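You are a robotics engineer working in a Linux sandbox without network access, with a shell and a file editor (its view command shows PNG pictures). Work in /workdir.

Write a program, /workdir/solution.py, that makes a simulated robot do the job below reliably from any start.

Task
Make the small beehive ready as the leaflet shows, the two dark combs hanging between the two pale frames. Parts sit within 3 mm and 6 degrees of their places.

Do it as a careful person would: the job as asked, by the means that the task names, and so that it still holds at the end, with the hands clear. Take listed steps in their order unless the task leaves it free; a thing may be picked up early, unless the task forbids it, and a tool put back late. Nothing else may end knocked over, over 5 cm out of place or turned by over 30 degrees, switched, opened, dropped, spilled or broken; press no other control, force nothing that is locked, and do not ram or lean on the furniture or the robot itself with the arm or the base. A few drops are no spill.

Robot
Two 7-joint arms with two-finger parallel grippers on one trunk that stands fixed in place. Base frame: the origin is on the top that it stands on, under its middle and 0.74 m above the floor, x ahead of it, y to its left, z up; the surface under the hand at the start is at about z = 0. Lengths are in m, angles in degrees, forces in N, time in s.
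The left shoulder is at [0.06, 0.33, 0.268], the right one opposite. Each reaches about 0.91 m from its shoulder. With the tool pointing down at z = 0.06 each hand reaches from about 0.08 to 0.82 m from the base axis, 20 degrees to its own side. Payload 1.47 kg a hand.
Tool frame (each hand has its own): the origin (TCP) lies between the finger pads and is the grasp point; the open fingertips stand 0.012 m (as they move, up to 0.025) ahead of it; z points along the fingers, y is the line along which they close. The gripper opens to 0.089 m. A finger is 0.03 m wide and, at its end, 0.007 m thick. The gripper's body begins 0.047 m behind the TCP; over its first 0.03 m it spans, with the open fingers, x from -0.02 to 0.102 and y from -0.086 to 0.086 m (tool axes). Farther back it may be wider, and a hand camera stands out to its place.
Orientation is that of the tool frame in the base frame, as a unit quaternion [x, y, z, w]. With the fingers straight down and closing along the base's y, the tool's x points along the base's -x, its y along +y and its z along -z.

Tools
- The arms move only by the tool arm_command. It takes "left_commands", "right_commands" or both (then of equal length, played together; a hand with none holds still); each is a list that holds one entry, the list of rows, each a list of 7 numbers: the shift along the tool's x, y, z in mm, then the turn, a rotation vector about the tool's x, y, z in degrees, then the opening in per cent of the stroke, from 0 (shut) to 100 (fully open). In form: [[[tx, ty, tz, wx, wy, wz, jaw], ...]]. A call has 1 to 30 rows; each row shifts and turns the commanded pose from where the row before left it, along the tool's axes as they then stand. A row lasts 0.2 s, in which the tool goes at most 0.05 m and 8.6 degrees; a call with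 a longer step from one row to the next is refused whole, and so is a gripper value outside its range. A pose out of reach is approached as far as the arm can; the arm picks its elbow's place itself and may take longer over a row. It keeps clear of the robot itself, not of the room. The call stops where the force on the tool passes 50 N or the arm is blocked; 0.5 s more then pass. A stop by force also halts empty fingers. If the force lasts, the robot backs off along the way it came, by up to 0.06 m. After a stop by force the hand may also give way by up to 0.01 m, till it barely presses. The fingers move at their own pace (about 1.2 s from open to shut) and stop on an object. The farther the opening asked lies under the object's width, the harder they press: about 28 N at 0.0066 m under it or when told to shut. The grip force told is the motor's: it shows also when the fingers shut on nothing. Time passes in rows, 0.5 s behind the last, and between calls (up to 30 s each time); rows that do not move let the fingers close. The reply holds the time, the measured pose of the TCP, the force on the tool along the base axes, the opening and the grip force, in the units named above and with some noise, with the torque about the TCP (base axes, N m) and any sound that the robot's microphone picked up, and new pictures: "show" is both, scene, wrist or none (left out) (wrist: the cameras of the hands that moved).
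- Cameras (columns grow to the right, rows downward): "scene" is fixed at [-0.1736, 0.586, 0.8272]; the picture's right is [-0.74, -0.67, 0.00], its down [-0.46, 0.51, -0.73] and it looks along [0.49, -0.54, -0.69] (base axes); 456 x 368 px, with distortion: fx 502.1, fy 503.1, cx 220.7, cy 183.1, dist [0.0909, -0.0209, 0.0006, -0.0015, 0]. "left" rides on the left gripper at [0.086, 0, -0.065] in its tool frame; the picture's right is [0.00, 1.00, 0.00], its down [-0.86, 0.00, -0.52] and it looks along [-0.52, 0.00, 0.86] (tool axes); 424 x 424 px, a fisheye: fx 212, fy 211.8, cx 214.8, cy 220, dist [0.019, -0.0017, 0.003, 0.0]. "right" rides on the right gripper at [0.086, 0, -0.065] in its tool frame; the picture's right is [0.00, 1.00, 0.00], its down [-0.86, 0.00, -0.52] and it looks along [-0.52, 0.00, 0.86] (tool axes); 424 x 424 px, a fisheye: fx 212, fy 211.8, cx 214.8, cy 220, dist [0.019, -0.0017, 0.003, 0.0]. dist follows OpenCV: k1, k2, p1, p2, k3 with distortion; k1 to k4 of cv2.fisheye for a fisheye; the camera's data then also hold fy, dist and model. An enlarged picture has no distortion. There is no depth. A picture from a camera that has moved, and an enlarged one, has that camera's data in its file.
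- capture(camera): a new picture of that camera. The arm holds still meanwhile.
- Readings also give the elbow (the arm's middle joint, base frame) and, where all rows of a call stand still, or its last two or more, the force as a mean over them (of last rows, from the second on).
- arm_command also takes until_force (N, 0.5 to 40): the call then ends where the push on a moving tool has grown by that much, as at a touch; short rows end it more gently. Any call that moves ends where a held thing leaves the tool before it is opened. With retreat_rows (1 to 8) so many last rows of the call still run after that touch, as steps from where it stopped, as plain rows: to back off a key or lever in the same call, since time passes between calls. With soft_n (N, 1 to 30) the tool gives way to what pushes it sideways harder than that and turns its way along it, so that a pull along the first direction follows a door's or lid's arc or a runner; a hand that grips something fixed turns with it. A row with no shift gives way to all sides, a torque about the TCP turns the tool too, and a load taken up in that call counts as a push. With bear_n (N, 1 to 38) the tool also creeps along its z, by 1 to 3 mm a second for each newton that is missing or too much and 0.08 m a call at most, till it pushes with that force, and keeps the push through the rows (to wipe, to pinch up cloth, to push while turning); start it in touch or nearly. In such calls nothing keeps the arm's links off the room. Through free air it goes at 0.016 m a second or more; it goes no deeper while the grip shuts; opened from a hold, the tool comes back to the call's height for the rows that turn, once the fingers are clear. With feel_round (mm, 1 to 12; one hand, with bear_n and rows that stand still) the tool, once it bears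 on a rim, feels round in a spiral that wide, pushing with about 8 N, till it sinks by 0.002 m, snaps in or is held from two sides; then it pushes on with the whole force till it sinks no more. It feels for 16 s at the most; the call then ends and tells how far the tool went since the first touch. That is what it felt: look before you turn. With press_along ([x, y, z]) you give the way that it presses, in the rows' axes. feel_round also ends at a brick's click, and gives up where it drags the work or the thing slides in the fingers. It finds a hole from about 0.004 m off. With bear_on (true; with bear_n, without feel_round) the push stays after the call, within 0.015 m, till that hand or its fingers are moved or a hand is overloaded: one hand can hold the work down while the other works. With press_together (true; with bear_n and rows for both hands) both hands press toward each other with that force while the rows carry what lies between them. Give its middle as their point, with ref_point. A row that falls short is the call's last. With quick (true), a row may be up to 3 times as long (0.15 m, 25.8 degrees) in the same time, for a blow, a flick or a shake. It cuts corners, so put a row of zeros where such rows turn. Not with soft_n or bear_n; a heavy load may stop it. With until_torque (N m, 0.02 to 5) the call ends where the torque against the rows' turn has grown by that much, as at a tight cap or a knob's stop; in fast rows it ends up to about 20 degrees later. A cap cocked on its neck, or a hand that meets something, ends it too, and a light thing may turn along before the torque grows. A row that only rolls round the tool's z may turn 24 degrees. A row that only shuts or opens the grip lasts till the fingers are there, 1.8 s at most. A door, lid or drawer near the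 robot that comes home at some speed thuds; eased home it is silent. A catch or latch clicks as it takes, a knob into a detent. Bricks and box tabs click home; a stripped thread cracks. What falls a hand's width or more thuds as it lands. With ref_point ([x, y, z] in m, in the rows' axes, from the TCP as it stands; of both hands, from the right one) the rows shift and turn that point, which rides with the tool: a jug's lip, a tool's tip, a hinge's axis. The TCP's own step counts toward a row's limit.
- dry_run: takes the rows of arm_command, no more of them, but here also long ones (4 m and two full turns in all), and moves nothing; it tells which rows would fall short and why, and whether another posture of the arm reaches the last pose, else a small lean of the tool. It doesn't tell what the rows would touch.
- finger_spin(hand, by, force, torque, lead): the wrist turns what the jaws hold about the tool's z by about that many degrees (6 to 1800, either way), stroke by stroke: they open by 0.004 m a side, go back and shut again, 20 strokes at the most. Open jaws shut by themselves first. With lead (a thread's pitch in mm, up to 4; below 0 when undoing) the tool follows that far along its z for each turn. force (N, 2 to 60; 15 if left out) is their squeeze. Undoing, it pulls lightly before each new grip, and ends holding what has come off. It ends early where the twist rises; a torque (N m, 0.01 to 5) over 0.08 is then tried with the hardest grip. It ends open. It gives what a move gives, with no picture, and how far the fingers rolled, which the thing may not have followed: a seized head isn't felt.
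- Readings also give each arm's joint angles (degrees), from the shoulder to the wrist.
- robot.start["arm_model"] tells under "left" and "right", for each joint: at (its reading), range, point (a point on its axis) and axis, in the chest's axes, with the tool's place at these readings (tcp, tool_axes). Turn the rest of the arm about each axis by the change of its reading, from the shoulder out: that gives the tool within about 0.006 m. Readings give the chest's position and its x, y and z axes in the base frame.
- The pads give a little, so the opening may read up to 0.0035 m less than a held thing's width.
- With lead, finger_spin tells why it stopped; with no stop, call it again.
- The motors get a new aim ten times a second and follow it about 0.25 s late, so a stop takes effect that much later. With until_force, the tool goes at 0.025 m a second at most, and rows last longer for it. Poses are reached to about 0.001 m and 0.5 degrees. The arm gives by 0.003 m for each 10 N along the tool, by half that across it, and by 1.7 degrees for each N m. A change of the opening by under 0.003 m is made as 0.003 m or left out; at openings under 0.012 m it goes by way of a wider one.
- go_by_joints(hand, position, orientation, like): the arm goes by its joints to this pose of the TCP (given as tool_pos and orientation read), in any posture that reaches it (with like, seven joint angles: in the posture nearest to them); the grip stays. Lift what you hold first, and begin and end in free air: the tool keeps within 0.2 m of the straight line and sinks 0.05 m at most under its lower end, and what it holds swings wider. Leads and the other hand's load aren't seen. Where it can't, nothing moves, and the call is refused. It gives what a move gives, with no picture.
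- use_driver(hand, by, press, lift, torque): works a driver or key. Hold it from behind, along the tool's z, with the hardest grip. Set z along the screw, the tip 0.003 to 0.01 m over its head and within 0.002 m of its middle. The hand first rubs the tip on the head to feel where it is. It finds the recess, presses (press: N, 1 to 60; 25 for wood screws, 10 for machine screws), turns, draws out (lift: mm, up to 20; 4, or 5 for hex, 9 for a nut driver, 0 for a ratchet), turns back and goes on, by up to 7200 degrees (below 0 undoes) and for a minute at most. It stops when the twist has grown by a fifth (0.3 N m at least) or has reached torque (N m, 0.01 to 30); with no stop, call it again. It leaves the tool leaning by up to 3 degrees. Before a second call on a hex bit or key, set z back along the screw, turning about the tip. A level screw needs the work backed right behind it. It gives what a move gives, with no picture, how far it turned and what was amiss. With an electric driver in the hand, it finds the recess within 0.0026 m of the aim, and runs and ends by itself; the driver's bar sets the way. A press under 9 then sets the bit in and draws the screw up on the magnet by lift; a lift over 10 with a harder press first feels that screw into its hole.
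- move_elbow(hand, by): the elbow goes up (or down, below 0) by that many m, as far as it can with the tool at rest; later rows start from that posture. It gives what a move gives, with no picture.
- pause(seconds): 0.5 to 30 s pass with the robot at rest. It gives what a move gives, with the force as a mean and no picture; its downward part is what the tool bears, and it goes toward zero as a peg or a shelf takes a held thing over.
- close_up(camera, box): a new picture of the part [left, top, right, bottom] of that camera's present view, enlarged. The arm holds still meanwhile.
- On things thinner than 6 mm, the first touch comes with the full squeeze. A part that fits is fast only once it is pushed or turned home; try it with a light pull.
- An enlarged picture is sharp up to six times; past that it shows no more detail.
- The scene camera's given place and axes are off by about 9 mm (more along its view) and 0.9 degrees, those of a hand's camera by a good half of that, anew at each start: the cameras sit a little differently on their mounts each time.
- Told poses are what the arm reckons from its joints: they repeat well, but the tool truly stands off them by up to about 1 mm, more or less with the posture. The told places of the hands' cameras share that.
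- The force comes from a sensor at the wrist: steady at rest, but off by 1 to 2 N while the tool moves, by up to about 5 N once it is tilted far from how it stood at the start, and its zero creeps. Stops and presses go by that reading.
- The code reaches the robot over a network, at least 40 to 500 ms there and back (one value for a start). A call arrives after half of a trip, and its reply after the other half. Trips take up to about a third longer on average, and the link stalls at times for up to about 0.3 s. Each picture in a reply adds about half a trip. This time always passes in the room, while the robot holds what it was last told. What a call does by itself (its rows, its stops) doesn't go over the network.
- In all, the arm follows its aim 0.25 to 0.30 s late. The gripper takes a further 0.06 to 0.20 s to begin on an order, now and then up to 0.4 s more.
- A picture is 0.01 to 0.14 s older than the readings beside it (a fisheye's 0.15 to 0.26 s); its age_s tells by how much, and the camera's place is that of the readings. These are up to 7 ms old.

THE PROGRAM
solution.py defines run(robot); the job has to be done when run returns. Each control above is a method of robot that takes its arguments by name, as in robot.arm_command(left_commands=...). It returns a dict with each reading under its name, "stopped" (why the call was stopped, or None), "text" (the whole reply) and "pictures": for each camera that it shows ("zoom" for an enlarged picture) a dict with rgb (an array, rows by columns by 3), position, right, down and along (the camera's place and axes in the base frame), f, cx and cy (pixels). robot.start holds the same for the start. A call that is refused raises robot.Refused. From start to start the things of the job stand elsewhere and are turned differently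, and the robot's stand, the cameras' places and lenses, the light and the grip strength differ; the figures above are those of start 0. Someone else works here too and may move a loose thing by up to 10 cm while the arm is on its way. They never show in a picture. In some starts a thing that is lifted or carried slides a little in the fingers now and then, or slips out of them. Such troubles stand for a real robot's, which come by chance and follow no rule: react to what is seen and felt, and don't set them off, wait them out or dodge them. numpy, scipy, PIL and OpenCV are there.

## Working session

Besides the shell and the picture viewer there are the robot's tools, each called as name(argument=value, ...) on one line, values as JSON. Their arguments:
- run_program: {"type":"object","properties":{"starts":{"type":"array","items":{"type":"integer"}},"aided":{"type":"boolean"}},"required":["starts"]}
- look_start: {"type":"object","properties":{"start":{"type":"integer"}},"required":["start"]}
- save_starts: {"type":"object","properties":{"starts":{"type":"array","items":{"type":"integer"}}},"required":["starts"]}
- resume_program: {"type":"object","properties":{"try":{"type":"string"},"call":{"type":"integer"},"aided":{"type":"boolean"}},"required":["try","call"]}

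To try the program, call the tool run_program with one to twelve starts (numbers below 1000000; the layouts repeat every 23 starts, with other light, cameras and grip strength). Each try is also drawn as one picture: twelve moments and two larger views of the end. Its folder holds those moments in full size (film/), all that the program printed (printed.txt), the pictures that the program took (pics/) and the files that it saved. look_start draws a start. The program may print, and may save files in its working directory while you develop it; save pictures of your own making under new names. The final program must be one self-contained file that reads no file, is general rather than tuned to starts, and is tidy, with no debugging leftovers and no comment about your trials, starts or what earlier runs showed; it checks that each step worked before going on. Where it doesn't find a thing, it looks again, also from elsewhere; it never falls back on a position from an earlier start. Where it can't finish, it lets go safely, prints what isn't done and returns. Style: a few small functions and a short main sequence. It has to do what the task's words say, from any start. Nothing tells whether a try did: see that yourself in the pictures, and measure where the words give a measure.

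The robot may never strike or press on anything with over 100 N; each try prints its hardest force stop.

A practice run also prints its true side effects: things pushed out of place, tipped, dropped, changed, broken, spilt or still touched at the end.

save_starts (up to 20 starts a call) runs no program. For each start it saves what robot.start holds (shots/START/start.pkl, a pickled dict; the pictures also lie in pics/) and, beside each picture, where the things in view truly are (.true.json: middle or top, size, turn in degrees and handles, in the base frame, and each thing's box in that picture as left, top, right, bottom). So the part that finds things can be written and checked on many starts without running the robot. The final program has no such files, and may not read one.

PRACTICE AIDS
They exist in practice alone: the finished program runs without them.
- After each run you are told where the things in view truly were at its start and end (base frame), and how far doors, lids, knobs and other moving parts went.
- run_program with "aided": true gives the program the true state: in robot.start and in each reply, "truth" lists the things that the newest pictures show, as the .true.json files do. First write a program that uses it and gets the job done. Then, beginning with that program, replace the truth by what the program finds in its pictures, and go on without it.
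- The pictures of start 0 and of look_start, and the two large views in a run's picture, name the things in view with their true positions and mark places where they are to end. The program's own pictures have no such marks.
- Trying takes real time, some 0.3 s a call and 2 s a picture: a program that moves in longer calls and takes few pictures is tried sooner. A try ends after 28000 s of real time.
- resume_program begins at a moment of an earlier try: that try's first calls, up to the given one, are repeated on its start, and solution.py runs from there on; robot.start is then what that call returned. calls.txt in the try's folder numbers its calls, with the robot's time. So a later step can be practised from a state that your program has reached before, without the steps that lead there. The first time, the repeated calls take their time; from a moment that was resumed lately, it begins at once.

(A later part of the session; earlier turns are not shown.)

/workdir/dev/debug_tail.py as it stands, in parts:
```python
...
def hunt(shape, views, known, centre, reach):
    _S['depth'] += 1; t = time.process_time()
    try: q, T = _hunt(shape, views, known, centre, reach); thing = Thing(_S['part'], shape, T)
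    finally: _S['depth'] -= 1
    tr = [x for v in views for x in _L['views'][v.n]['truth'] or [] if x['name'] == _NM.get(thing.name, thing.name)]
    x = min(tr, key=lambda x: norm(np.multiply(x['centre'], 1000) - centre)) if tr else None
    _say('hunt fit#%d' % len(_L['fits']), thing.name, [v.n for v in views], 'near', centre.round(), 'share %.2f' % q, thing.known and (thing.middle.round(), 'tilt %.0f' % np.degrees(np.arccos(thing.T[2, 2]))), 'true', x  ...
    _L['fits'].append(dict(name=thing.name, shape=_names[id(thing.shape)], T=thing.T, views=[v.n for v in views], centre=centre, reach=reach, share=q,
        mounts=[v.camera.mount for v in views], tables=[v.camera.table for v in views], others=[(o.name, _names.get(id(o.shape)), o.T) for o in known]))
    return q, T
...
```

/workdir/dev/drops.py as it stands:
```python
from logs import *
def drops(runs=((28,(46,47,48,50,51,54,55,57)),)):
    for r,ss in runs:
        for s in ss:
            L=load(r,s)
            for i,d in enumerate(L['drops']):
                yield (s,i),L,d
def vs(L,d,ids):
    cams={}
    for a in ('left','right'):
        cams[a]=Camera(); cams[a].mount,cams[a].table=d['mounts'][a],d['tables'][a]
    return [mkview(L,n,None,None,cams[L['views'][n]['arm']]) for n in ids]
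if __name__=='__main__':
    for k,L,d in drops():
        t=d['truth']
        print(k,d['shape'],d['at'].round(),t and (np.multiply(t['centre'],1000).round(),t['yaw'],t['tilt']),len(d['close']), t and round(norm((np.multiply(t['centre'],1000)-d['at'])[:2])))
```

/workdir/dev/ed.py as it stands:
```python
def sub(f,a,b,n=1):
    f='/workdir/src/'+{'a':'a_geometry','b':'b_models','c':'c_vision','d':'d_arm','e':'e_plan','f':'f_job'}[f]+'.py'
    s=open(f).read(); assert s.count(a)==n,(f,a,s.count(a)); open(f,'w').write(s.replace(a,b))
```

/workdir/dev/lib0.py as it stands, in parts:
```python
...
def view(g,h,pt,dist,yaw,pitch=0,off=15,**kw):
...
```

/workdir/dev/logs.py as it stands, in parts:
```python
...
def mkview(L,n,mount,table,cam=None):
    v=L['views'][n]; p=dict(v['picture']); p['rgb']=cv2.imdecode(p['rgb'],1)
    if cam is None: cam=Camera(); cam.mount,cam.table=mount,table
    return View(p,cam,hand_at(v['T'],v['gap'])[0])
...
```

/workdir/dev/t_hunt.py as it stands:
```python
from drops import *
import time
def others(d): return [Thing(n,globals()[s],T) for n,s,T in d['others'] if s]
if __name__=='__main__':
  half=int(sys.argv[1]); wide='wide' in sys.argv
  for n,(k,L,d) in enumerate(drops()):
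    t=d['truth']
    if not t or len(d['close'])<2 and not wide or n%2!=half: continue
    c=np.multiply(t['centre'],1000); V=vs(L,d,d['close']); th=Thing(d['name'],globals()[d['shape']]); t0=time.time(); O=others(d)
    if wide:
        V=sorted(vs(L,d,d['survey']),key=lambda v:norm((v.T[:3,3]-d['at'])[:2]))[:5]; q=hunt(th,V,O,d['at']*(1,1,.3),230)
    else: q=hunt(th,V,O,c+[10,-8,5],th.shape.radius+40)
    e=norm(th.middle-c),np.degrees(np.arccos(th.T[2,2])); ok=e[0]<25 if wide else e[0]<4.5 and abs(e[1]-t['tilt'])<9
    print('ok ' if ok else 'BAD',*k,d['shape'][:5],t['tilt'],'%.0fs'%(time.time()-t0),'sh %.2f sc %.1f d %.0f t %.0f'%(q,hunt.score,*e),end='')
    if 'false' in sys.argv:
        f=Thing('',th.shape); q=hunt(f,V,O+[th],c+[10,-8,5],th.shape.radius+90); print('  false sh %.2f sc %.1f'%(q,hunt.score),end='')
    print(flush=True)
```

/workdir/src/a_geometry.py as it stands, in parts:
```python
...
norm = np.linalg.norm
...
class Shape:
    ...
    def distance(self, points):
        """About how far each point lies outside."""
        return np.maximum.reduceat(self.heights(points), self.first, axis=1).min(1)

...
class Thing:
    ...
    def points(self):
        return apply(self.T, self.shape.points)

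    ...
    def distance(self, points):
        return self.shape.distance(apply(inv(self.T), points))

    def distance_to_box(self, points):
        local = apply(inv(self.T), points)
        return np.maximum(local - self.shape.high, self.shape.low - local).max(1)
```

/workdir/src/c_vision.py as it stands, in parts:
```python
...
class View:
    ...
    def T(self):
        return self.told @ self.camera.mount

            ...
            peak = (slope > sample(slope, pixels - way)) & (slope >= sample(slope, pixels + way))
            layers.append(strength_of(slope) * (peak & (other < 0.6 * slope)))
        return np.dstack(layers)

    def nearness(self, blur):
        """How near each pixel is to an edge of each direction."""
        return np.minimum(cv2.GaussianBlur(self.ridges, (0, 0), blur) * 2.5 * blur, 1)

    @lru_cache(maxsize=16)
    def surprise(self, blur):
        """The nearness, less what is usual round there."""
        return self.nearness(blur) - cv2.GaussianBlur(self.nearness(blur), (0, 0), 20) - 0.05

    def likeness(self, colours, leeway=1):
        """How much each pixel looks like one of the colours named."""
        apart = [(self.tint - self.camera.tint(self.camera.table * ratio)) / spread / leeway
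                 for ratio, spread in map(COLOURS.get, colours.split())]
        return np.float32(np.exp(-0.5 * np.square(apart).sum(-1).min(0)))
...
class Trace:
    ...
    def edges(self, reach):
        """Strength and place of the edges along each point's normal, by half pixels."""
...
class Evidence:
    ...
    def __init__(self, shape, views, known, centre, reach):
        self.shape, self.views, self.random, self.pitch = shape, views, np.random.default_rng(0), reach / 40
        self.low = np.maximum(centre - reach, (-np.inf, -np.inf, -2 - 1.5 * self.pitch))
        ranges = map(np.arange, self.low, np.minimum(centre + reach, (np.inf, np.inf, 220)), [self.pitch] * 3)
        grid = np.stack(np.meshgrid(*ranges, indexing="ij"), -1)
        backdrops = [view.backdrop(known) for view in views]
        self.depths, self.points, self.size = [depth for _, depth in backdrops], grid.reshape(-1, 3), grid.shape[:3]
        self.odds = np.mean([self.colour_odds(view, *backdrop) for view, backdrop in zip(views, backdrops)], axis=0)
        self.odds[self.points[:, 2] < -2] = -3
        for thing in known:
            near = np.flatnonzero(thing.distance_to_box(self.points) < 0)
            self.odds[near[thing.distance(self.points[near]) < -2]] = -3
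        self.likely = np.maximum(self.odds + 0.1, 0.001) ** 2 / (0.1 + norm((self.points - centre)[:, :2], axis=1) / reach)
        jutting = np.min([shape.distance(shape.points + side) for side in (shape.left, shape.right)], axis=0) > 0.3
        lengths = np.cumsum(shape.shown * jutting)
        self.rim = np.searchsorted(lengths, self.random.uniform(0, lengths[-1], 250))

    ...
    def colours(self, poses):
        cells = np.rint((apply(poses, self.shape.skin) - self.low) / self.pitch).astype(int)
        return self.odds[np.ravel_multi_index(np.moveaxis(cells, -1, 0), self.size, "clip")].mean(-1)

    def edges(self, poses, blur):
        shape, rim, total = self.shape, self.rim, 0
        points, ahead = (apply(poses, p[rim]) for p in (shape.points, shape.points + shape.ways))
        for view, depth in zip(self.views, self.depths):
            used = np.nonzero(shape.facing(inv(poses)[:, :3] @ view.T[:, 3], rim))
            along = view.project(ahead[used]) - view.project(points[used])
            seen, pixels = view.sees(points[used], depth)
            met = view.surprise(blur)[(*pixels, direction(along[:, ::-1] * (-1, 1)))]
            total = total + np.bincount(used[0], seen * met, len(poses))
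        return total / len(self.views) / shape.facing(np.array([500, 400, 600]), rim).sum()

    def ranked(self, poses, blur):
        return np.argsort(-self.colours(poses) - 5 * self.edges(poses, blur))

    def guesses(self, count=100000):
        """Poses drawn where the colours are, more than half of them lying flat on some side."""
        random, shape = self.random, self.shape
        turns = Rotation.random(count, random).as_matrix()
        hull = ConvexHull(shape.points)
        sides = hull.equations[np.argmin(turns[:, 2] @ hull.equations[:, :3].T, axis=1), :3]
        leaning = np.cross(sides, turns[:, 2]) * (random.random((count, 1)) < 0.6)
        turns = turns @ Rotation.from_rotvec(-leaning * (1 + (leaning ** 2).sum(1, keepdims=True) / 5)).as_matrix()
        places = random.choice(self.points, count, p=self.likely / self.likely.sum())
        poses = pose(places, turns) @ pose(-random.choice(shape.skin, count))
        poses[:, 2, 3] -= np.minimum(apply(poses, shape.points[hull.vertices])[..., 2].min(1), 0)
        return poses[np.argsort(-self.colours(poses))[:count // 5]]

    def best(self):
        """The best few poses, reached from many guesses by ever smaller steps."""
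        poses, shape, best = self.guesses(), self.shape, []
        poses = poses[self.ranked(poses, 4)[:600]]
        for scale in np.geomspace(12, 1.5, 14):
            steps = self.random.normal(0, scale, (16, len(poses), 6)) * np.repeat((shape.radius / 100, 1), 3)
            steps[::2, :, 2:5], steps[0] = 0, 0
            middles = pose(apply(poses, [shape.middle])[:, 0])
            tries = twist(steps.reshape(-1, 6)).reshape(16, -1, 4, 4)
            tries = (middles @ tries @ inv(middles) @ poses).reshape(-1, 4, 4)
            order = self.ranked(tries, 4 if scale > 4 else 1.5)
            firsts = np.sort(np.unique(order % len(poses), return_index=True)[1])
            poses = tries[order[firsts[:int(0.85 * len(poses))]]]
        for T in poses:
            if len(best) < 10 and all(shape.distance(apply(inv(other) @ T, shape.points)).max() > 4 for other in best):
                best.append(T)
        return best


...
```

```bash
cd /workdir/dev; cat > /tmp/e.py <<'E'
from ed import sub
sub('c','''    @lru_cache(maxsize=16)
''','')
sub('c','''        self.odds[self.points[:, 2] < -2] = -3
''','''        self.surprises = {blur: [view.surprise(blur) for view in views] for blur in (4, 1.5)}
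        self.odds[self.points[:, 2] < -2] = -3
''')
sub('c','''        for view, depth in zip(self.views, self.depths):''','''        for view, depth, surprise in zip(self.views, self.depths, self.surprises[blur]):''')
sub('c','view.surprise(blur)[(*pixels','surprise[(*pixels')
sub('c','''        return np.argsort(-self.colours(poses) - 5 * self.edges(poses, blur))
''','''        batches = np.array_split(poses, 1 + len(poses) // 500)
        return np.argsort(np.concatenate([-self.colours(some) - 5 * self.edges(some, blur) for some in batches]))
''')
sub('c','def guesses(self, count=100000):','def guesses(self, count=2500):')
sub('c','''        poses, shape, best = self.guesses(), self.shape, []
''','''        poses, shape, best = np.concatenate([self.guesses() for _ in range(40)]), self.shape, []
''')
sub('c','''            near = np.flatnonzero(thing.distance_to_box(self.points) < 0)
            self.odds[near[thing.distance(self.points[near]) < -2]] = -3
''','''            for near in np.array_split(np.flatnonzero(thing.distance_to_box(self.points) < 0), 30):
                self.odds[near[thing.distance(self.points[near]) < -2]] = -3
''')
s=open('/workdir/dev/t_hunt.py').read()
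s=s.replace("q=hunt(th,V,O,d['at']","q,th.T=hunt(th.shape,V,O,d['at']").replace("q=hunt(th,V,O,c+","q,th.T=hunt(th.shape,V,O,c+").replace("q=hunt(f,V,O+[th]","q,_=hunt(f.shape,V,O+[th]").replace("hunt.score","0")
open('/workdir/dev/t_hunt.py','w').write(s)
E
./py /tmp/e.py; cat > /tmp/t.py <<'E'
from t_hunt import *
import resource,tracemalloc,cProfile,pstats
rss=lambda:resource.getrusage(0).ru_maxrss//1024
print(rss())
k,L,d=[x for x in drops(((28,(46,)),)) if x[2]['shape'] in('CAGE','COMB')][0]
print(rss(),d['shape'],[mkview(L,n,None,None).rgb.shape for n in d['close']])
V=sorted(vs(L,d,d['survey']),key=lambda v:norm((v.T[:3,3]-d['at'])[:2]))[:5]
p=cProfile.Profile(); p.enable()
q=hunt(globals()[d['shape']],V,others(d),d['at']*(1,1,.3),230); print(rss())
p.disable(); pstats.Stats(p).sort_stats('cumtime').print_stats(16)
E
./py /tmp/t.py | cut -c1-150 | grep -v "^$"
```

```text
104Traceback (most recent call last):
  File "/tmp/t.py", line 5, in <module>
    k,L,d=[x for x in drops(((28,(46,)),)) if x[2]['shape'] in('CAGE','COMB')][0]
          ~~~~~~~~~~~~~~~~~~~~~~~~~~~~~~~~~~~~~~~~~~~~~~~~~~~~~~~~~~~~~~~~~~~~^^^
IndexError: list index out of range
```

```bash
cd /workdir/dev; python3 ev.py 32 0 10 11 12 13 | grep -v "MOVED\|dropped on\|SLIP" | sed 's/array(//; s/hunt fit//; s/\], *\[/ /' | cut -c1-165
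```

```text
--- 0 end 746
   91 slide -- hand_over entrance slide left side(w50 c18) right grasp(w14 c0)
  143 slide DROP entrance slide [289. 475. 91.] [ 0. 0. 12.]
  191 slide #67 entrance slide [20, 21, 22, 24, 23] near [289. 474. 38.] share 0.78 ([283., 487., 5.]), 'tilt 70') true ([0.283, 0.487, 0.005], 71)
  232 slide #68 entrance slide [30, 31, 32] near [282. 488. 5.] share 0.68 ([282., 487., 5.]), 'tilt 70') true ([0.283, 0.487, 0.005], 71)
  232 slide -- hand_over entrance slide left side(w50 c0) right grasp(w14 c0)
  422 bung DROP feed bung [ 381. -572. 151.] [ 0. 0. 12.]
  473 bung #197 feed bung [58, 57, 59, 61, 60] near [ 381. -572. 56.] share 0.78 ([ 382., -570., 11.]), 'tilt 5') true ([0.381, -0.571, 0.01], 0)
  516 bung #198 feed bung [62, 63, 64] near [ 382. -571. 10.] share 0.76 ([ 381., -571., 10.]), 'tilt 1') true ([0.381, -0.571, 0.01], 0)
  593 cage DROP queen cage [ 178. -502. 163.] [ 0. 0. 12.]
  648 cage #273 queen cage [79, 80, 81, 83, 82] near [ 177. -501. 60.] share 0.66 ([ 176., -501., 26.]), 'tilt 2') true ([0.177, -0.501, 0.027], 0)
  680 cage #274 queen cage [84, 85, 86] near [ 177. -501. 25.] share 0.69 ([ 177., -501., 27.]), 'tilt 0') true ([0.177, -0.501, 0.027], 0)
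--- 10 end 600
  186 frame DROP pale frame [211. 26. 198.] [ 12. -22. -0.]
  242 frame #108 pale frame [36, 31, 35, 30, 34] near [248. -40. 60.] share 0.61 ([206., 29., 114.]), 'tilt 88') true ([0.213, 0.004, 0.062], 0)
  286 frame #109 pale frame [37, 38, 39] near [206. 29. 114.] share 0.70 ([206., 30., 114.]), 'tilt 88') true ([0.207, 0.029, 0.114], 89)
  286 frame -- hand_over pale frame right pinch(w7 c48) left grasp(w18 c0)
  286 frame -- pick right pale frame pinch(w7 c48)
  417 comb DROP comb [192. 81. 174.] [ 0. 0. 12.]
  471 comb #213 comb [56, 61, 60, 55, 54] near [192. 82. 63.] share 0.73 ([187., 90., 65.]), 'tilt 3') true ([0.188, 0.088, 0.065], 3)
  515 comb #214 comb [62, 63, 64] near [187. 90. 65.] share 0.82 ([185., 88., 65.]), 'tilt 2') true ([0.188, 0.088, 0.065], 3)
--- 11 end 1116
  215 frame DROP pale frame [268. 325. 199.] [ 7. -24. -0.]
  281 frame #108 pale frame [31, 29, 30, 36, 28] near [288. 254. 60.] share 0.72 ([292., 261., 120.]), 'tilt 81') true ([0.293, 0.261, 0.121], 82)
  327 frame #109 pale frame [37, 38, 39] near [292. 261. 120.] share 0.70 ([292., 261., 121.]), 'tilt 80') true ([0.293, 0.261, 0.121], 82)
  327 frame -- hand_over pale frame left pinch(w7 c55) right grasp(w18 c0)
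  327 frame -- pick left pale frame pinch(w7 c55)
  474 comb DROP comb [289. 240. 200.] [ 8. -24. -0.]
  536 comb #213 comb [56, 61, 54, 55, 60] near [311. 169. 60.] share 0.42 ([290., 177., 125.]), 'tilt 42') true ([0.305, 0.254, 0.06], 66)
  581 comb #214 comb [62, 63, 64] near [290. 177. 125.] share 0.57 ([408., 118., 116.]), 'tilt 94') true ([0.305, 0.254, 0.06], 66)
  617 comb #215 comb [65, 66, 67] near [311. 169. 90.] share 0.66 ([357., 119., 67.]), 'tilt 6') true ([0.305, 0.254, 0.06], 66)
  617 comb -- push comb
  617 comb TROUBLE no arm can reach it
  706 comb #260 comb [72, 71, 76, 77, 70] near [357. 119. 20.] share 0.39 ([286., 172., 122.]), 'tilt 43') true ([0.305, 0.254, 0.06], 66)
  753 comb #261 comb [78, 79, 80] near [357. 119. 67.] share 0.46 ([225., 145., 78.]), 'tilt 5') true ([0.305, 0.254, 0.06], 66)
  786 comb #262 comb [81, 82, 83] near [286. 172. 122.] share 0.56 ([406., 111., 116.]), 'tilt 91') true ([0.305, 0.254, 0.06], 66)
  819 comb #263 comb [84, 85, 86] near [357. 119. 67.] share 0.44 ([226., 154., 75.]), 'tilt 6') true ([0.305, 0.254, 0.06], 66)
  819 comb -- push comb
  819 comb TROUBLE no arm can reach it
  902 comb #308 comb [90, 91, 95, 96, 89] near [406. 111. 35.] share 0.65 ([305., 254., 59.]), 'tilt 65') true ([0.305, 0.254, 0.06], 66)
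  949 comb #309 comb [97, 98, 99] near [406. 111. 116.] share 0.47 ([394., 115., 76.]), 'tilt 39') true ([0.305, 0.254, 0.06], 66)
  984 comb #310 comb [100, 101, 102] near [305. 254. 59.] share 0.68 ([305., 254., 59.]), 'tilt 65') true ([0.305, 0.254, 0.06], 66)
  984 comb -- hand_over comb left pinch(w20 c37) right grasp(w20 c0)
  984 comb -- pick left comb pinch(w20 c37)
--- 12 end 929
  133 trough DROP feeder trough [466. 90. 152.] [ 0. 0. 12.]
  185 trough #67 feeder trough [23, 24, 28, 22, 29] near [466. 90. 56.] share 0.73 ([465., 92., 49.]), 'tilt 0') true ([0.465, 0.092, 0.049], 0)
  203 trough #68 feeder trough [30, 31, 32] near [465. 92. 49.] share 0.81 ([465., 91., 49.]), 'tilt 0') true ([0.465, 0.092, 0.049], 0)
  326 float DROP float [474. 486. 171.] [ 0. 0. 12.]
  388 float #151 float [43, 44, 42, 45, 50] near [474. 486. 62.] share 0.77 ([473., 485., 45.]), 'tilt 0') true ([0.473, 0.485, 0.045], 0)
  431 float #152 float [52, 53, 54] near [473. 485. 45.] share 0.69 ([473., 485., 46.]), 'tilt 0') true ([0.473, 0.485, 0.045], 0)
  529 float DROP float [188. 344. 200.] [ 6. -24. -0.]
  588 float #231 float [68, 66, 64, 67, 73] near [204. 271. 60.] share 0.80 ([187., 383., 13.]), 'tilt 101') true ([0.187, 0.383, 0.013], 100)
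  632 float #232 float [74, 75, 76] near [324. 324. 51.] share 0.42 ([359., 360., 63.]), 'tilt 70') true ([0.187, 0.383, 0.013], 100)
  668 float #233 float [77, 78, 79] near [187. 383. 13.] share 0.72 ([187., 383., 13.]), 'tilt 100') true ([0.187, 0.383, 0.013], 100)
  668 float -- hand_over float left pinch(w12 c60) right grasp(w12 c0)
  668 float -- pick left float pinch(w12 c60)
  698 float TROUBLE the left arm has no free way
  754 float #270 float [84, 80, 82, 81, 83] near [187. 383. 4.] share 0.77 ([187., 384., 12.]), 'tilt 101') true ([0.187, 0.383, 0.013], 100)
  792 float #271 float [90, 91, 92] near [187. 384. 13.] share 0.74 ([186., 383., 13.]), 'tilt 100') true ([0.187, 0.383, 0.013], 100)
  792 float -- hand_over float left pinch(w12 c83) right grasp(w12 c0)
  792 float -- pick left float pinch(w12 c83)
--- 13 end 976
  135 comb DROP comb [249. 438. 190.] [ 0. 0. 12.]
  183 comb #71 comb [20, 22, 21, 24, 23] near [249. 438. 68.] share 0.70 ([250., 438., 63.]), 'tilt 0') true ([0.249, 0.438, 0.062], 0)
  197 comb #72 comb [30, 31, 32] near [250. 438. 63.] share 0.69 ([249., 437., 63.]), 'tilt 1') true ([0.249, 0.438, 0.062], 0)
  316 board DROP crown board [ 280. -141. 166.] [-3. 25. -0.]
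  379 board #167 crown board [52, 47, 46, 51, 50] near [270. -67. 50.] share 0.85 ([ 279., -128., 11.]), 'tilt 1') true ([0.279, -0.129, 0.012], 0)
  427 board #168 crown board [53, 54, 55] near [ 279. -128. 11.] share 0.88 ([ 279., -129., 11.]), 'tilt 1') true ([0.279, -0.129, 0.012], 0)
  556 cage DROP queen cage [154. -81. 172.] [ 0. 0. 12.]
  616 cage #251 queen cage [74, 69, 73, 68, 72] near [154. -81. 62.] share 0.70 ([154., -79., 27.]), 'tilt 3') true ([0.154, -0.08, 0.027], 0)
  652 cage #252 queen cage [75, 76, 77] near [155. -79. 27.] share 0.61 ([154., -80., 27.]), 'tilt 1') true ([0.154, -0.08, 0.027], 0)
  793 roof DROP roof [ 466. -196. 180.] [ 0. 0. 12.]
  855 roof #331 roof [95, 94, 96, 90, 91] near [ 465. -196. 65.] share 0.74 ([ 462., -195., 28.]), 'tilt 1') true ([0.461, -0.196, 0.029], 0)
  903 roof #332 roof [97, 98, 99] near [ 462. -195. 28.] share 0.72 ([ 461., -195., 27.]), 'tilt 0') true ([0.461, -0.196, 0.029], 0)
```

```bash
cd /workdir/dev; python3 ev.py 32 13 | grep "MOVED\|SLIP" | cut -c1-120; grep -n "done\|=====" ../runs/032_start13/log.txt | cut -c1-120; W=140 ./lg 32 13 262 285 | tail -12;  W=140 ./lg 32 13 945 975 | tail -12; W=140 ./lg 32 13 133 140;  W=140 ./lg 32 10 415 422
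```

```text
  331 MOVED crown board [-6. 57.  0.] -1 since 303
  570 MOVED queen cage [0. 1. 0.] 15 since 545
  761 MOVED hive box [-7.  2.  0.] -1 since 730
  810 MOVED hive roof [-5.  2.  0.] 2 since 782
59:  98.2 ===== comb [250.4 439.5  18.  -73.1   0.    0. ]
218: 292.8 done comb [ 0.   0.5  0.1  0.4  0.3 -0.4]
219: 292.8 ===== crown board [ 285.3 -185.6    0.1  -83.4    0.     0. ]
371: 525.0 done crown board [-0.3  0.8 -0.  -0.1 -0.1  0.1]
372: 525.0 ===== queen cage [154.7 -80.6  -0.4  -1.4   0.    0. ]
515: 763.4 done queen cage [-0.4  1.9 -1.4 -0.3 -0.   0. ]
516: 763.4 ===== roof [ 466.6 -197.6   -1.1   94.5    0.     0. ]
651: 966.3 done roof [0.4 0.5 0.4 0.4 0.  0. ]
 264.3 l ar 23 5 [232.9 119.4 142.7 -64.7 9.6 -179.8] gap 20.0 F [-0.3 -0.1 -0.7] 
 267.6 l ar 1 [232.2 119.5 139.3 -64.7 9.5 -179.9] gap 20.0 F [-0.3 -0.3 -0.6] 
 269.8 l ar 8 3 [232.3 119.7 132.4 -64.7 9.5 -179.9] gap 20.0 F [-0.3 -0.2 -0.7] STOP row 7 (left hand): touch
 271.6 l ar 2 [232.2 119.7 139.8 -64.7 9.5 -179.9] gap 20.0 F [-0.4 -0.3 -0.9] 
 275.0 l ar 1 [232.2 119.7 139.5 -64.7 9.5 -179.9] gap 20.0 F [-0.4 -0.3 -1.] 
 276.0 l ar 1 [231.5 119. 138.9 -64.8 9.8 179.4] gap 20.0 F [-0.3 -0.2 -0.8] 
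 277.0 l ar 1 [231.4 118.8 138.7 -65.3 10. 179.9] gap 20.0 F [-0.3 -0.1 -0.8] 
 278.1 l ar 1 [231.3 120.5 140. -65.3 10. 179.9] gap 20.0 F [-0.4 -0.3 -0.7] 
 279.1 l ar 1 [231.6 120.1 138.5 -65.3 10. 179.9] gap 20.0 F [-0.3 -0.2 -0.8] 
 281.6 l ar 8 3 [231.4 120.4 127.6 -65.3 10. 179.9] gap 20.0 F [-0.4 -0.3 -0.8] 
 284.0 l ar 15 3 [231.8 119.9 122.5 -65.3 10. 179.9] gap 20.0 F [-0.7 -0.4 0.2] STOP row 8 (left hand): touch
 950.6 r ar 1 [236.5 133.3 218.4 24.1 0.4 179.7] gap 20.0 F [0.4 1.5 -2.7] 
 952.6 r ar 6 5 [236.3 133.3 192.1 24.1 0.4 179.7] gap 20.0 F [0.6 1.7 -3.] 
 955.7 r ar 1 [236.4 133.4 188.8 24.1 0.4 179.7] gap 20.0 F [1.2 1.7 -2.7] 
 958.7 r ar 11 3 [236.4 133.4 172.2 24.1 0.4 179.7] gap 20.0 F [0.6 1.5 -2.8] 
 960.6 r ar 13 3 [236.9 134. 170.4 24.1 0.2 179.8] gap 20.0 F [0.5 1.8 -2.8] STOP row 5 (right hand): touch
 961.8 r ar 1 [236.2 133.2 170.6 24.1 0.2 179.8] gap 26.5 F [0.5 1.6 -0.1] 
 963.4 r ar 4 [236.6 133.3 195. 24.1 0.2 179.8] gap 26.5 F [0.6 1.8 -0.3] 
 965.0 r ar 4 [236.1 133.6 254.9 24.1 0.2 179.8] gap 26.5 F [0.8 1.3 -0.2] 
 966.3 done roof [0.4 0.5 0.4 0.4 0. 0.]
 968.2 r ar 1 [236.4 133.6 254.6 24.1 0.2 179.8] gap 32.3 F [0.8 1.5 -0.1] 
 970.4 r ar 7 [236.4 134.2 314.5 24.1 0.2 179.8] gap 32.3 F [0.5 1.5 -0.3] 
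 973.6 r go 0 [548.9 -371.1 357.2 11.9 0.2 -180.] gap 32.3 F [0.7 1.6 0.1] [0 3 -4 92 0 85 -17] 
 134.6 l ar 9 [249.1 437.6 242.2 16.8 -0.1 -179.8] gap 20.0 F [-0.2 -0.2 -0.8] 
 134.6 DROP comb [249. 438. 190.] [0. 0. 12.]
 135.8 l ar 3 [249.4 438.1 278.7 16.8 -0.3 -179.8] gap 32.1 F [-0.1 -0.4 -0.3] heard: thud
 137.3 l ar 1 [249.4 438.1 278.7 16.8 -0.3 -179.8] gap 0.0 F [-0.2 -0.4 -0.1] 
 137.3 TROUBLE dropped on purpose
 138.5 l ar 1 [249.4 438.1 278.6 16.8 -0.3 -179.8] gap 6.0 F [-0.1 -0.4 -0.2] 
 416.6 r ar 8 [192.1 80.8 227. -164.3 0.4 179.9] gap 20.1 F [0.1 -0.2 -1.1] 
 416.6 DROP comb [192. 81. 174.] [0. 0. 12.]
 417.8 r ar 3 [192.3 81.6 262.8 -164.3 0.3 179.8] gap 32.0 F [0. 0. -0.6] heard: thud
 419.1 r ar 1 [192.3 81.6 262.8 -164.3 0.4 179.9] gap 0.0 F [0.1 -0.1 -0.3] 
 419.1 TROUBLE dropped on purpose
 420.1 r ar 1 [192.4 81.6 262.7 -164.3 0.4 179.9] gap 6.0 F [0.1 -0.2 -0.4] 
```

```bash
cd /workdir; ls; ls src dev old; wc -l src/*; cp -r src old/src_033
```

```text
dev
old
pics
runs
shots
solution.py
src
start0
dev:
acc.py
att.py
ba.py
bench.py
build.py
calib0.py
calib1.py
calib2.py
calib3.py
cmp.py
col.py
core.py
data.py
debug_tail.py
dims.py
drop2_tail.py
drop_tail.py
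drops.py
dump.py
ed.py
ev.py
layouts.py
lg
lib0.py
lib1.py
logs.py
m_grip.py
m_hive.py
m_left.py
m_right.py
mont.py
p1.py
py
rep.py
sl.py
summ.py
sv.py
t1.py
t2.py
t_all.py
t_cal.py
t_col.py
t_crown.py
t_det.py
t_dr.py
t_f63.py
t_fr.py
t_h2.py
t_held.py
t_hunt.py
t_ik.py
t_ik2.py
t_ik3.py
t_l20.py
t_off.py
t_pl2.py
t_pl3.py
t_plan.py
t_rel.py
t_sl2.py
t_sl3.py
t_slide.py
t_slip.py
t_top.py
t_v.py
t_v2.py
tune.py
tune2.py
two
vis.py

old:
src0
src_020
src_023
src_025
src_029

src:
a_geometry.py
b_models.py
c_vision.py
d_arm.py
e_plan.py
f_job.py
  171 src/a_geometry.py
   92 src/b_models.py
  472 src/c_vision.py
  170 src/d_arm.py
  277 src/e_plan.py
  481 src/f_job.py
 1663 total
```

```bash
cd /workdir; cat src/a_geometry.py src/b_models.py
```

```text
"""Assemble the small beehive in the order of its leaflet.

Every thing is a small solid model. It is found by its colours in the hand cameras' pictures
and then fitted to their edges. Lengths are in mm, angles in degrees, poses are 4 x 4 matrices.
"""
from contextlib import suppress
from functools import cached_property, lru_cache
from itertools import cycle, islice, permutations, product

import cv2
import numpy as np
from scipy.optimize import least_squares
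from scipy.spatial import ConvexHull
from scipy.spatial.transform import Rotation

inv = np.linalg.inv
norm = np.linalg.norm


# ---------------------------------------------------------------- geometry

def pose(position=(0, 0, 0), axes=np.eye(3)):
    T = np.tile(np.eye(4), (*np.shape(position)[:-1], 1, 1))
    T[..., :3, :3], T[..., :3, 3] = axes, position
    return T


def shift(x=0, y=0, z=0):
    return pose((x, y, z))


def twist(step):
    """The pose of a shift and a rotation vector."""
    return pose(step[..., :3], Rotation.from_rotvec(step[..., 3:], degrees=True).as_matrix())


def turn(axis, angle):
    return twist(angle * np.eye(6)[3 + "xyz".index(axis)])


def between(A, B):
    """The shift and the rotation vector that lead from A to B, in A's axes."""
    T = inv(A) @ B
    return np.r_[T[:3, 3], Rotation.from_matrix(T[:3, :3]).as_rotvec(degrees=True)]


def wrap(angle, period):
    return (angle + period / 2) % period - period / 2


def apply(T, points):
    """Points moved by a pose, or by each of several."""
    return np.asarray(points) @ T[..., :3, :3].swapaxes(-1, -2) + (T[:3, 3] if T.ndim == 2 else T[:, None, :3, 3])


def box(x, y, z, colour=None, edges="tbs", T=np.eye(4)):
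    """A block between limits (one number means plus and minus). Of its top, bottom and side
    edges those named show in pictures; colour is that of its top."""
    (x0, x1), (y0, y1) = (sorted(v) if np.ndim(v) else (-v, v) for v in (x, y))
    return np.array([[x0, y0], [x1, y0], [x1, y1], [x0, y1]], float), z, colour, edges, T


def disc(radius, z, colour=None, edges="tbs", x=0, y=0):
    angles = np.linspace(0, 2 * np.pi, 20, endpoint=False)
    return np.c_[np.cos(angles), np.sin(angles)] * radius + (x, y), z, colour, edges, np.eye(4)


class Shape:
    """A set of upright prisms: their planes, and points along their edges. It looks the same
    when turned by period, lies in one of the poses rests, and shows patches from above."""

    def __init__(self, *solids, density=2, period=360, rests=(np.eye(4),), patches=None):
        self.solids, self.period, self.rests, self.patches = solids, period, rests, {}
        for outline, (_, top), colour, _, _ in patches or solids:
            if colour:
                self.patches.setdefault((colour, top), []).append(outline)
        planes, samples = [], []
        up = np.array([0, 0, 1.0])
        for outline, (z0, z1), _, edges, T in solids:
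            R = T[:3, :3]
            low, high = (np.c_[outline, np.full(len(outline), z)] for z in (z0, z1))
            sides = np.roll(low, -1, 0) - low
            normals = np.cross(sides, up) / norm(sides, axis=1)[:, None]
            planes.append(np.r_[np.c_[normals, -(normals * low).sum(1)],
                                [[*up, -z1], [*-up, z0]]] @ inv(T))
            for i, normal in enumerate(normals):
                for kind, first, way, other in (("t", high[i], sides[i], up),
                                                ("b", low[i], sides[i], -up),
                                                ("s", low[i], high[i] - low[i], normals[i - 1])):
                    count = max(1, round(density * np.sqrt(norm(way))))
                    samples += [[*apply(T, first + way * (k + 0.5) / count), *R @ way / norm(way),
                                 *R @ normal, *R @ other, (kind in edges) * norm(way) / count] for k in range(count)]
        self.first = np.cumsum([0] + [len(p) for p in planes[:-1]])
        self.planes = np.concatenate(planes)
        self.points, self.ways, self.left, self.right, shown = np.hsplit(np.array(samples), [3, 6, 9, 12])
        self.shown = shown[:, 0]    # the length of visible edge that each point stands for
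        self.low, self.high = self.points.min(0), self.points.max(0)
        self.middle = (self.low + self.high) / 2
        self.radius = norm(self.high - self.middle)

    @cached_property
    def skin(self):
        """Some points just under the surface."""
        points = np.random.default_rng(0).uniform(self.low, self.high, (20000, 3))
        return points[abs(self.distance(points) + 1.5) < 1][:80]

    def heights(self, points):
        return points @ self.planes[:, :3].T + self.planes[:, 3]

    def distance(self, points):
        """About how far each point lies outside."""
        return np.maximum.reduceat(self.heights(points), self.first, axis=1).min(1)

    def hides(self, eye, points):
        """How much of the way from each point to the eye lies behind the shape's front."""
        here, there = self.heights(points) + 0.2, self.heights(eye) + 0.2
        part = here / (here - there + 1e-9)
        enter = np.maximum.reduceat(np.where(here > there, part, 0), self.first, axis=1)
        leave = np.minimum.reduceat(np.where(here <= there, part, 1), self.first, axis=1)
        return (leave * (np.maximum(enter, 0) < leave)).max(1, initial=0)

    def facing(self, eyes, which=slice(None)):
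        """Whether edge points face each eye; of round sides only the outline does."""
        left, right = (eyes @ n[which].T > (self.points * n)[which].sum(1) for n in (self.left, self.right))
        sharp = (self.left * self.right)[which].sum(1) < 0.5
        return (self.shown[which] > 0) & np.where(sharp, left | right, left != right)


class Thing:
    """A shape at a pose. It moves with its carrier, if it has one."""

    def __init__(self, name, shape, local=None, carrier=None):
        self.name, self.shape, self.local, self.carrier, self.last_seen = name, shape, local, carrier, None

    @property
    def T(self):
        return self.carrier.T @ self.local if self.carrier else self.local

    @T.setter
    def T(self, T):
        self.local = inv(self.carrier.T) @ T if self.carrier else T

    @property
    def known(self):
        return self.local is not None and getattr(self.carrier, "known", True)

    def lose(self):
        self.last_seen, self.local, self.carrier = self.middle, None, None

    def rest_on(self, carrier):
        T, self.carrier = self.T, carrier
        self.T = T

    @property
    def middle(self):
        return apply(self.T, self.shape.middle)

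    @property
    def points(self):
        return apply(self.T, self.shape.points)

    def hides(self, eye, points):
        back = inv(self.T)
        return self.shape.hides(apply(back, eye), apply(back, points))

    def distance(self, points):
        return self.shape.distance(apply(inv(self.T), points))

    def distance_to_box(self, points):
        local = apply(inv(self.T), points)
        return np.maximum(local - self.shape.high, self.shape.low - local).max(1)

# ---------------------------------------------------------------- the things

SIDES = (1, -1)
ROUND = 18      # the period of round things
FRAME_PLACES = (23, -13, -49, -85)
HOLDER_PLACES = (100, 60, 20, -20)

HIVE = Shape(
    *[solid for s in SIDES for solid in (
        box(123, (s * 62.2, s * 68), (12.5, 120), "green"),
        box((s * 117.3, s * 123), 62.2, (12.5, 120), "green"),
        box((s * 107.2, s * 117.3), 58.1, (12, 112)),
        box(117.3, (s * 58.1, s * 62.2), (12, 112)),
        box(107.2, (s * 52.2, s * 58.1), (12, 100.5)),
        *[box(x, (s * 52.3, s * 57.7), (100.5, 106.8))
          for x in ((33.3, 107), (-2.7, 12.5), (-38.7, -23.5), (-74.7, -59.5), (-107, -95.5))],
        *[box(x, (s * 46.5, s * 52.2), (12, 99.5)) for x in ((39.9, 44.7), (51.3, 56.1))],
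        box((-40 + s * 26.3, -40 + s * 32), (-76.5, -68), (11.5, 49.5)),
        box((-40 + s * 19.1, -40 + s * 26.3), (-76.5, -73.7), (11.5, 49.5)))],
    box(123, 68, (0, 12.5), edges="s"),
    box((-80, 0), (-97, -68), (0, 11.5)), density=1.5)

HOLDER = Shape(
    box(120, 63.7, (0, 12)),
    *[solid for s in SIDES for solid in (
        box((-44, 120), (s * 50.5, s * 62), (86, 96)),
        *[box((x - 5, x + 5), (s * 50.5, s * 62), (12, 86), edges="") for x in (-39, 115)],
        *[box((x - 3, x + 3), (s * 50.5, s * 63), (96, 101), edges="") for x in (-40, 0, 40, 80)],
        *[box((x + s * 3.6, x + s * 8.3), 19.7, (12, 34)) for x in (-104.8, -67.5)])], density=1.5)
COMB, FOUNDATION = (
    Shape(box(8.9, 56.6, (78.6, 88)), box(7.8, 41, (0, 7)), *[box(7.8, (s * 41, s * 48), (0, 78.6)) for s in SIDES],
          box(wax, 41, (7, 78.6)), period=180) for wax in (9.9, 1))
EXCLUDER = Shape(box(2.4, 43.3, (0, 98.3), "metal", "t"),
                 *[box(2.4, (s * 43.8, s * 51), (0, 98.3)) for s in SIDES], period=180)
TROUGH = Shape(
    *[solid for s in SIDES for solid in (
        box((s * 20.7, s * 23.4), 50, (0, 69.7)),
        box(20.7, (s * 47.3, s * 50), (0, 69.7), edges="t"))],
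    box(20.4, 2.4, (2, 96.6)), box(23.4, 50, (0, 2.3), edges="b"),
    period=180, patches=[box(19, (s * 5, s * 45), (0, 66), "shade") for s in SIDES])
FLOAT = Shape(box(18.9, 18.9, (0, 10.3), "cork"), disc(6, (10.3, 89.5)), disc(5, (89.5, 90.5), "cork", "t"),
              period=90)
ON_KNOB = shift(z=5) @ turn("x", 71) @ shift(0, 9, -30)
ON_LEDGE = shift(z=17) @ turn("x", 88) @ shift(z=-30)
SLIDE = Shape(box(24.95, (-3.45, 0), (0, 59.9)), box(6.8, (-17.7, -3.45), (38.6, 58.8)),
              *[box((x - 1.25, x + 1.25), (-3.46, -3.45), (5.2, 23.6)) for x in np.arange(-2.5, 3) * 5.65],
              rests=(ON_KNOB, ON_LEDGE), patches=[box(25, 28, (0, 13), "yellow")])
CROWN = Shape(box(116, 61, (0, 6.65), "pale"), box((9.2, 24.4), 39.6, (6.65, 22.2)),
              disc(14.3, (6.65, 6.66), edges="t", x=81.6), disc(7.9, (6.65, 6.66), edges="t", x=-31.2))
BUNG = Shape(disc(12.1, (0, 6.4)), disc(18.2, (6.4, 18.5)), disc(16.2, (18.5, 20.5), "cork", "t"),
             density=1, period=ROUND)
CAGE = Shape(disc(6.8, (0, 39.7)), disc(12.1, (39.7, 51.9)), disc(10.1, (51.9, 54), "yellow", "t"),
             density=1, period=ROUND)
ROOF = Shape(box(134.4, 79, (35, 38.3), "metal"), box(133, 78, (0, 35)), box(58.4, 9.5, (38.3, 56.3), "red"),
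             period=180)
CAGE_STAND = Shape(box(18, 52, (0, 8), "pale cork"), disc(12, (8, 50), y=-35))
LEAFLET = Shape(
    box(210, (0, 3), (0, 297), T=shift(y=-96) @ turn("x", -27)),
    box(210, (3, 40), (22, 297), edges="", T=shift(y=-96) @ turn("x", -27)),
    box(210, (0, 96), (0, 150), edges=""), density=1.5,
    patches=[box(210, (-96, -90), (0, 6), "paper"),
             *[box((s * 202, s * 210), (z / 2 - 116, z / 2 - 76), (0, z), "paper") for s in SIDES for z in (45, 120)]])
STAND = Shape(*[disc(radius, z, x=60, y=330 * s) for s in SIDES for radius, z in ((64, (0, 180)), (75, (180, 340)))],
              disc(52, (0, 70)), box((-120, 64), 34, (0, 105)), box((-80, 20), 20, (105, 350)), density=0.7)
RESTING_ARM = Shape(disc(110, (150, 640), x=24), density=0.5)     # the room that the other arm keeps from it


def stocked_holder(places, with_excluder):
    """The holder with frames at these places."""
    return Shape(*HOLDER.solids, *[box((-70, -65), 51, (12, 110))] * with_excluder,
                 *[box((x - 9.5, x + 9.5), 57, (96, 106), "comb pale") for x in places],
                 *[box((x - 4, x + 4), 48, (18, 96), edges="") for x in places], density=1.5)


def fingertip(gap):
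    """How far the fingertips stand ahead of the tool's origin."""
    return np.sqrt(55 ** 2 - (gap / 2 - 9) ** 2) - 30


@lru_cache(maxsize=None)
def fingers_shape(gap):
    tip, half = fingertip(gap), gap / 2
    return Shape(*[solid for s in SIDES for solid in (
        box(15, (s * half, s * (half + 7)), (tip - 40, tip)),
        box(8, (s * half, s * (half + 14)), (tip - 42, tip - 9)),
        box(15, (s * half, s * (half + 30)), (-47, tip - 42)),
        box(15, (s * half, s * (half + 52)), (-75, tip - 58)))], box((-20, 30), 50, (-100, -47)), density=1)


WRIST = Shape(box(37, 50, (-150, -100)), box((-56, -30), 17, (-122, -80)), disc(46, (-300, -150)),
              box((30, 115), 15, (-125, -90)), box((76, 115), 15, (-100, -62)), density=0.8)
```

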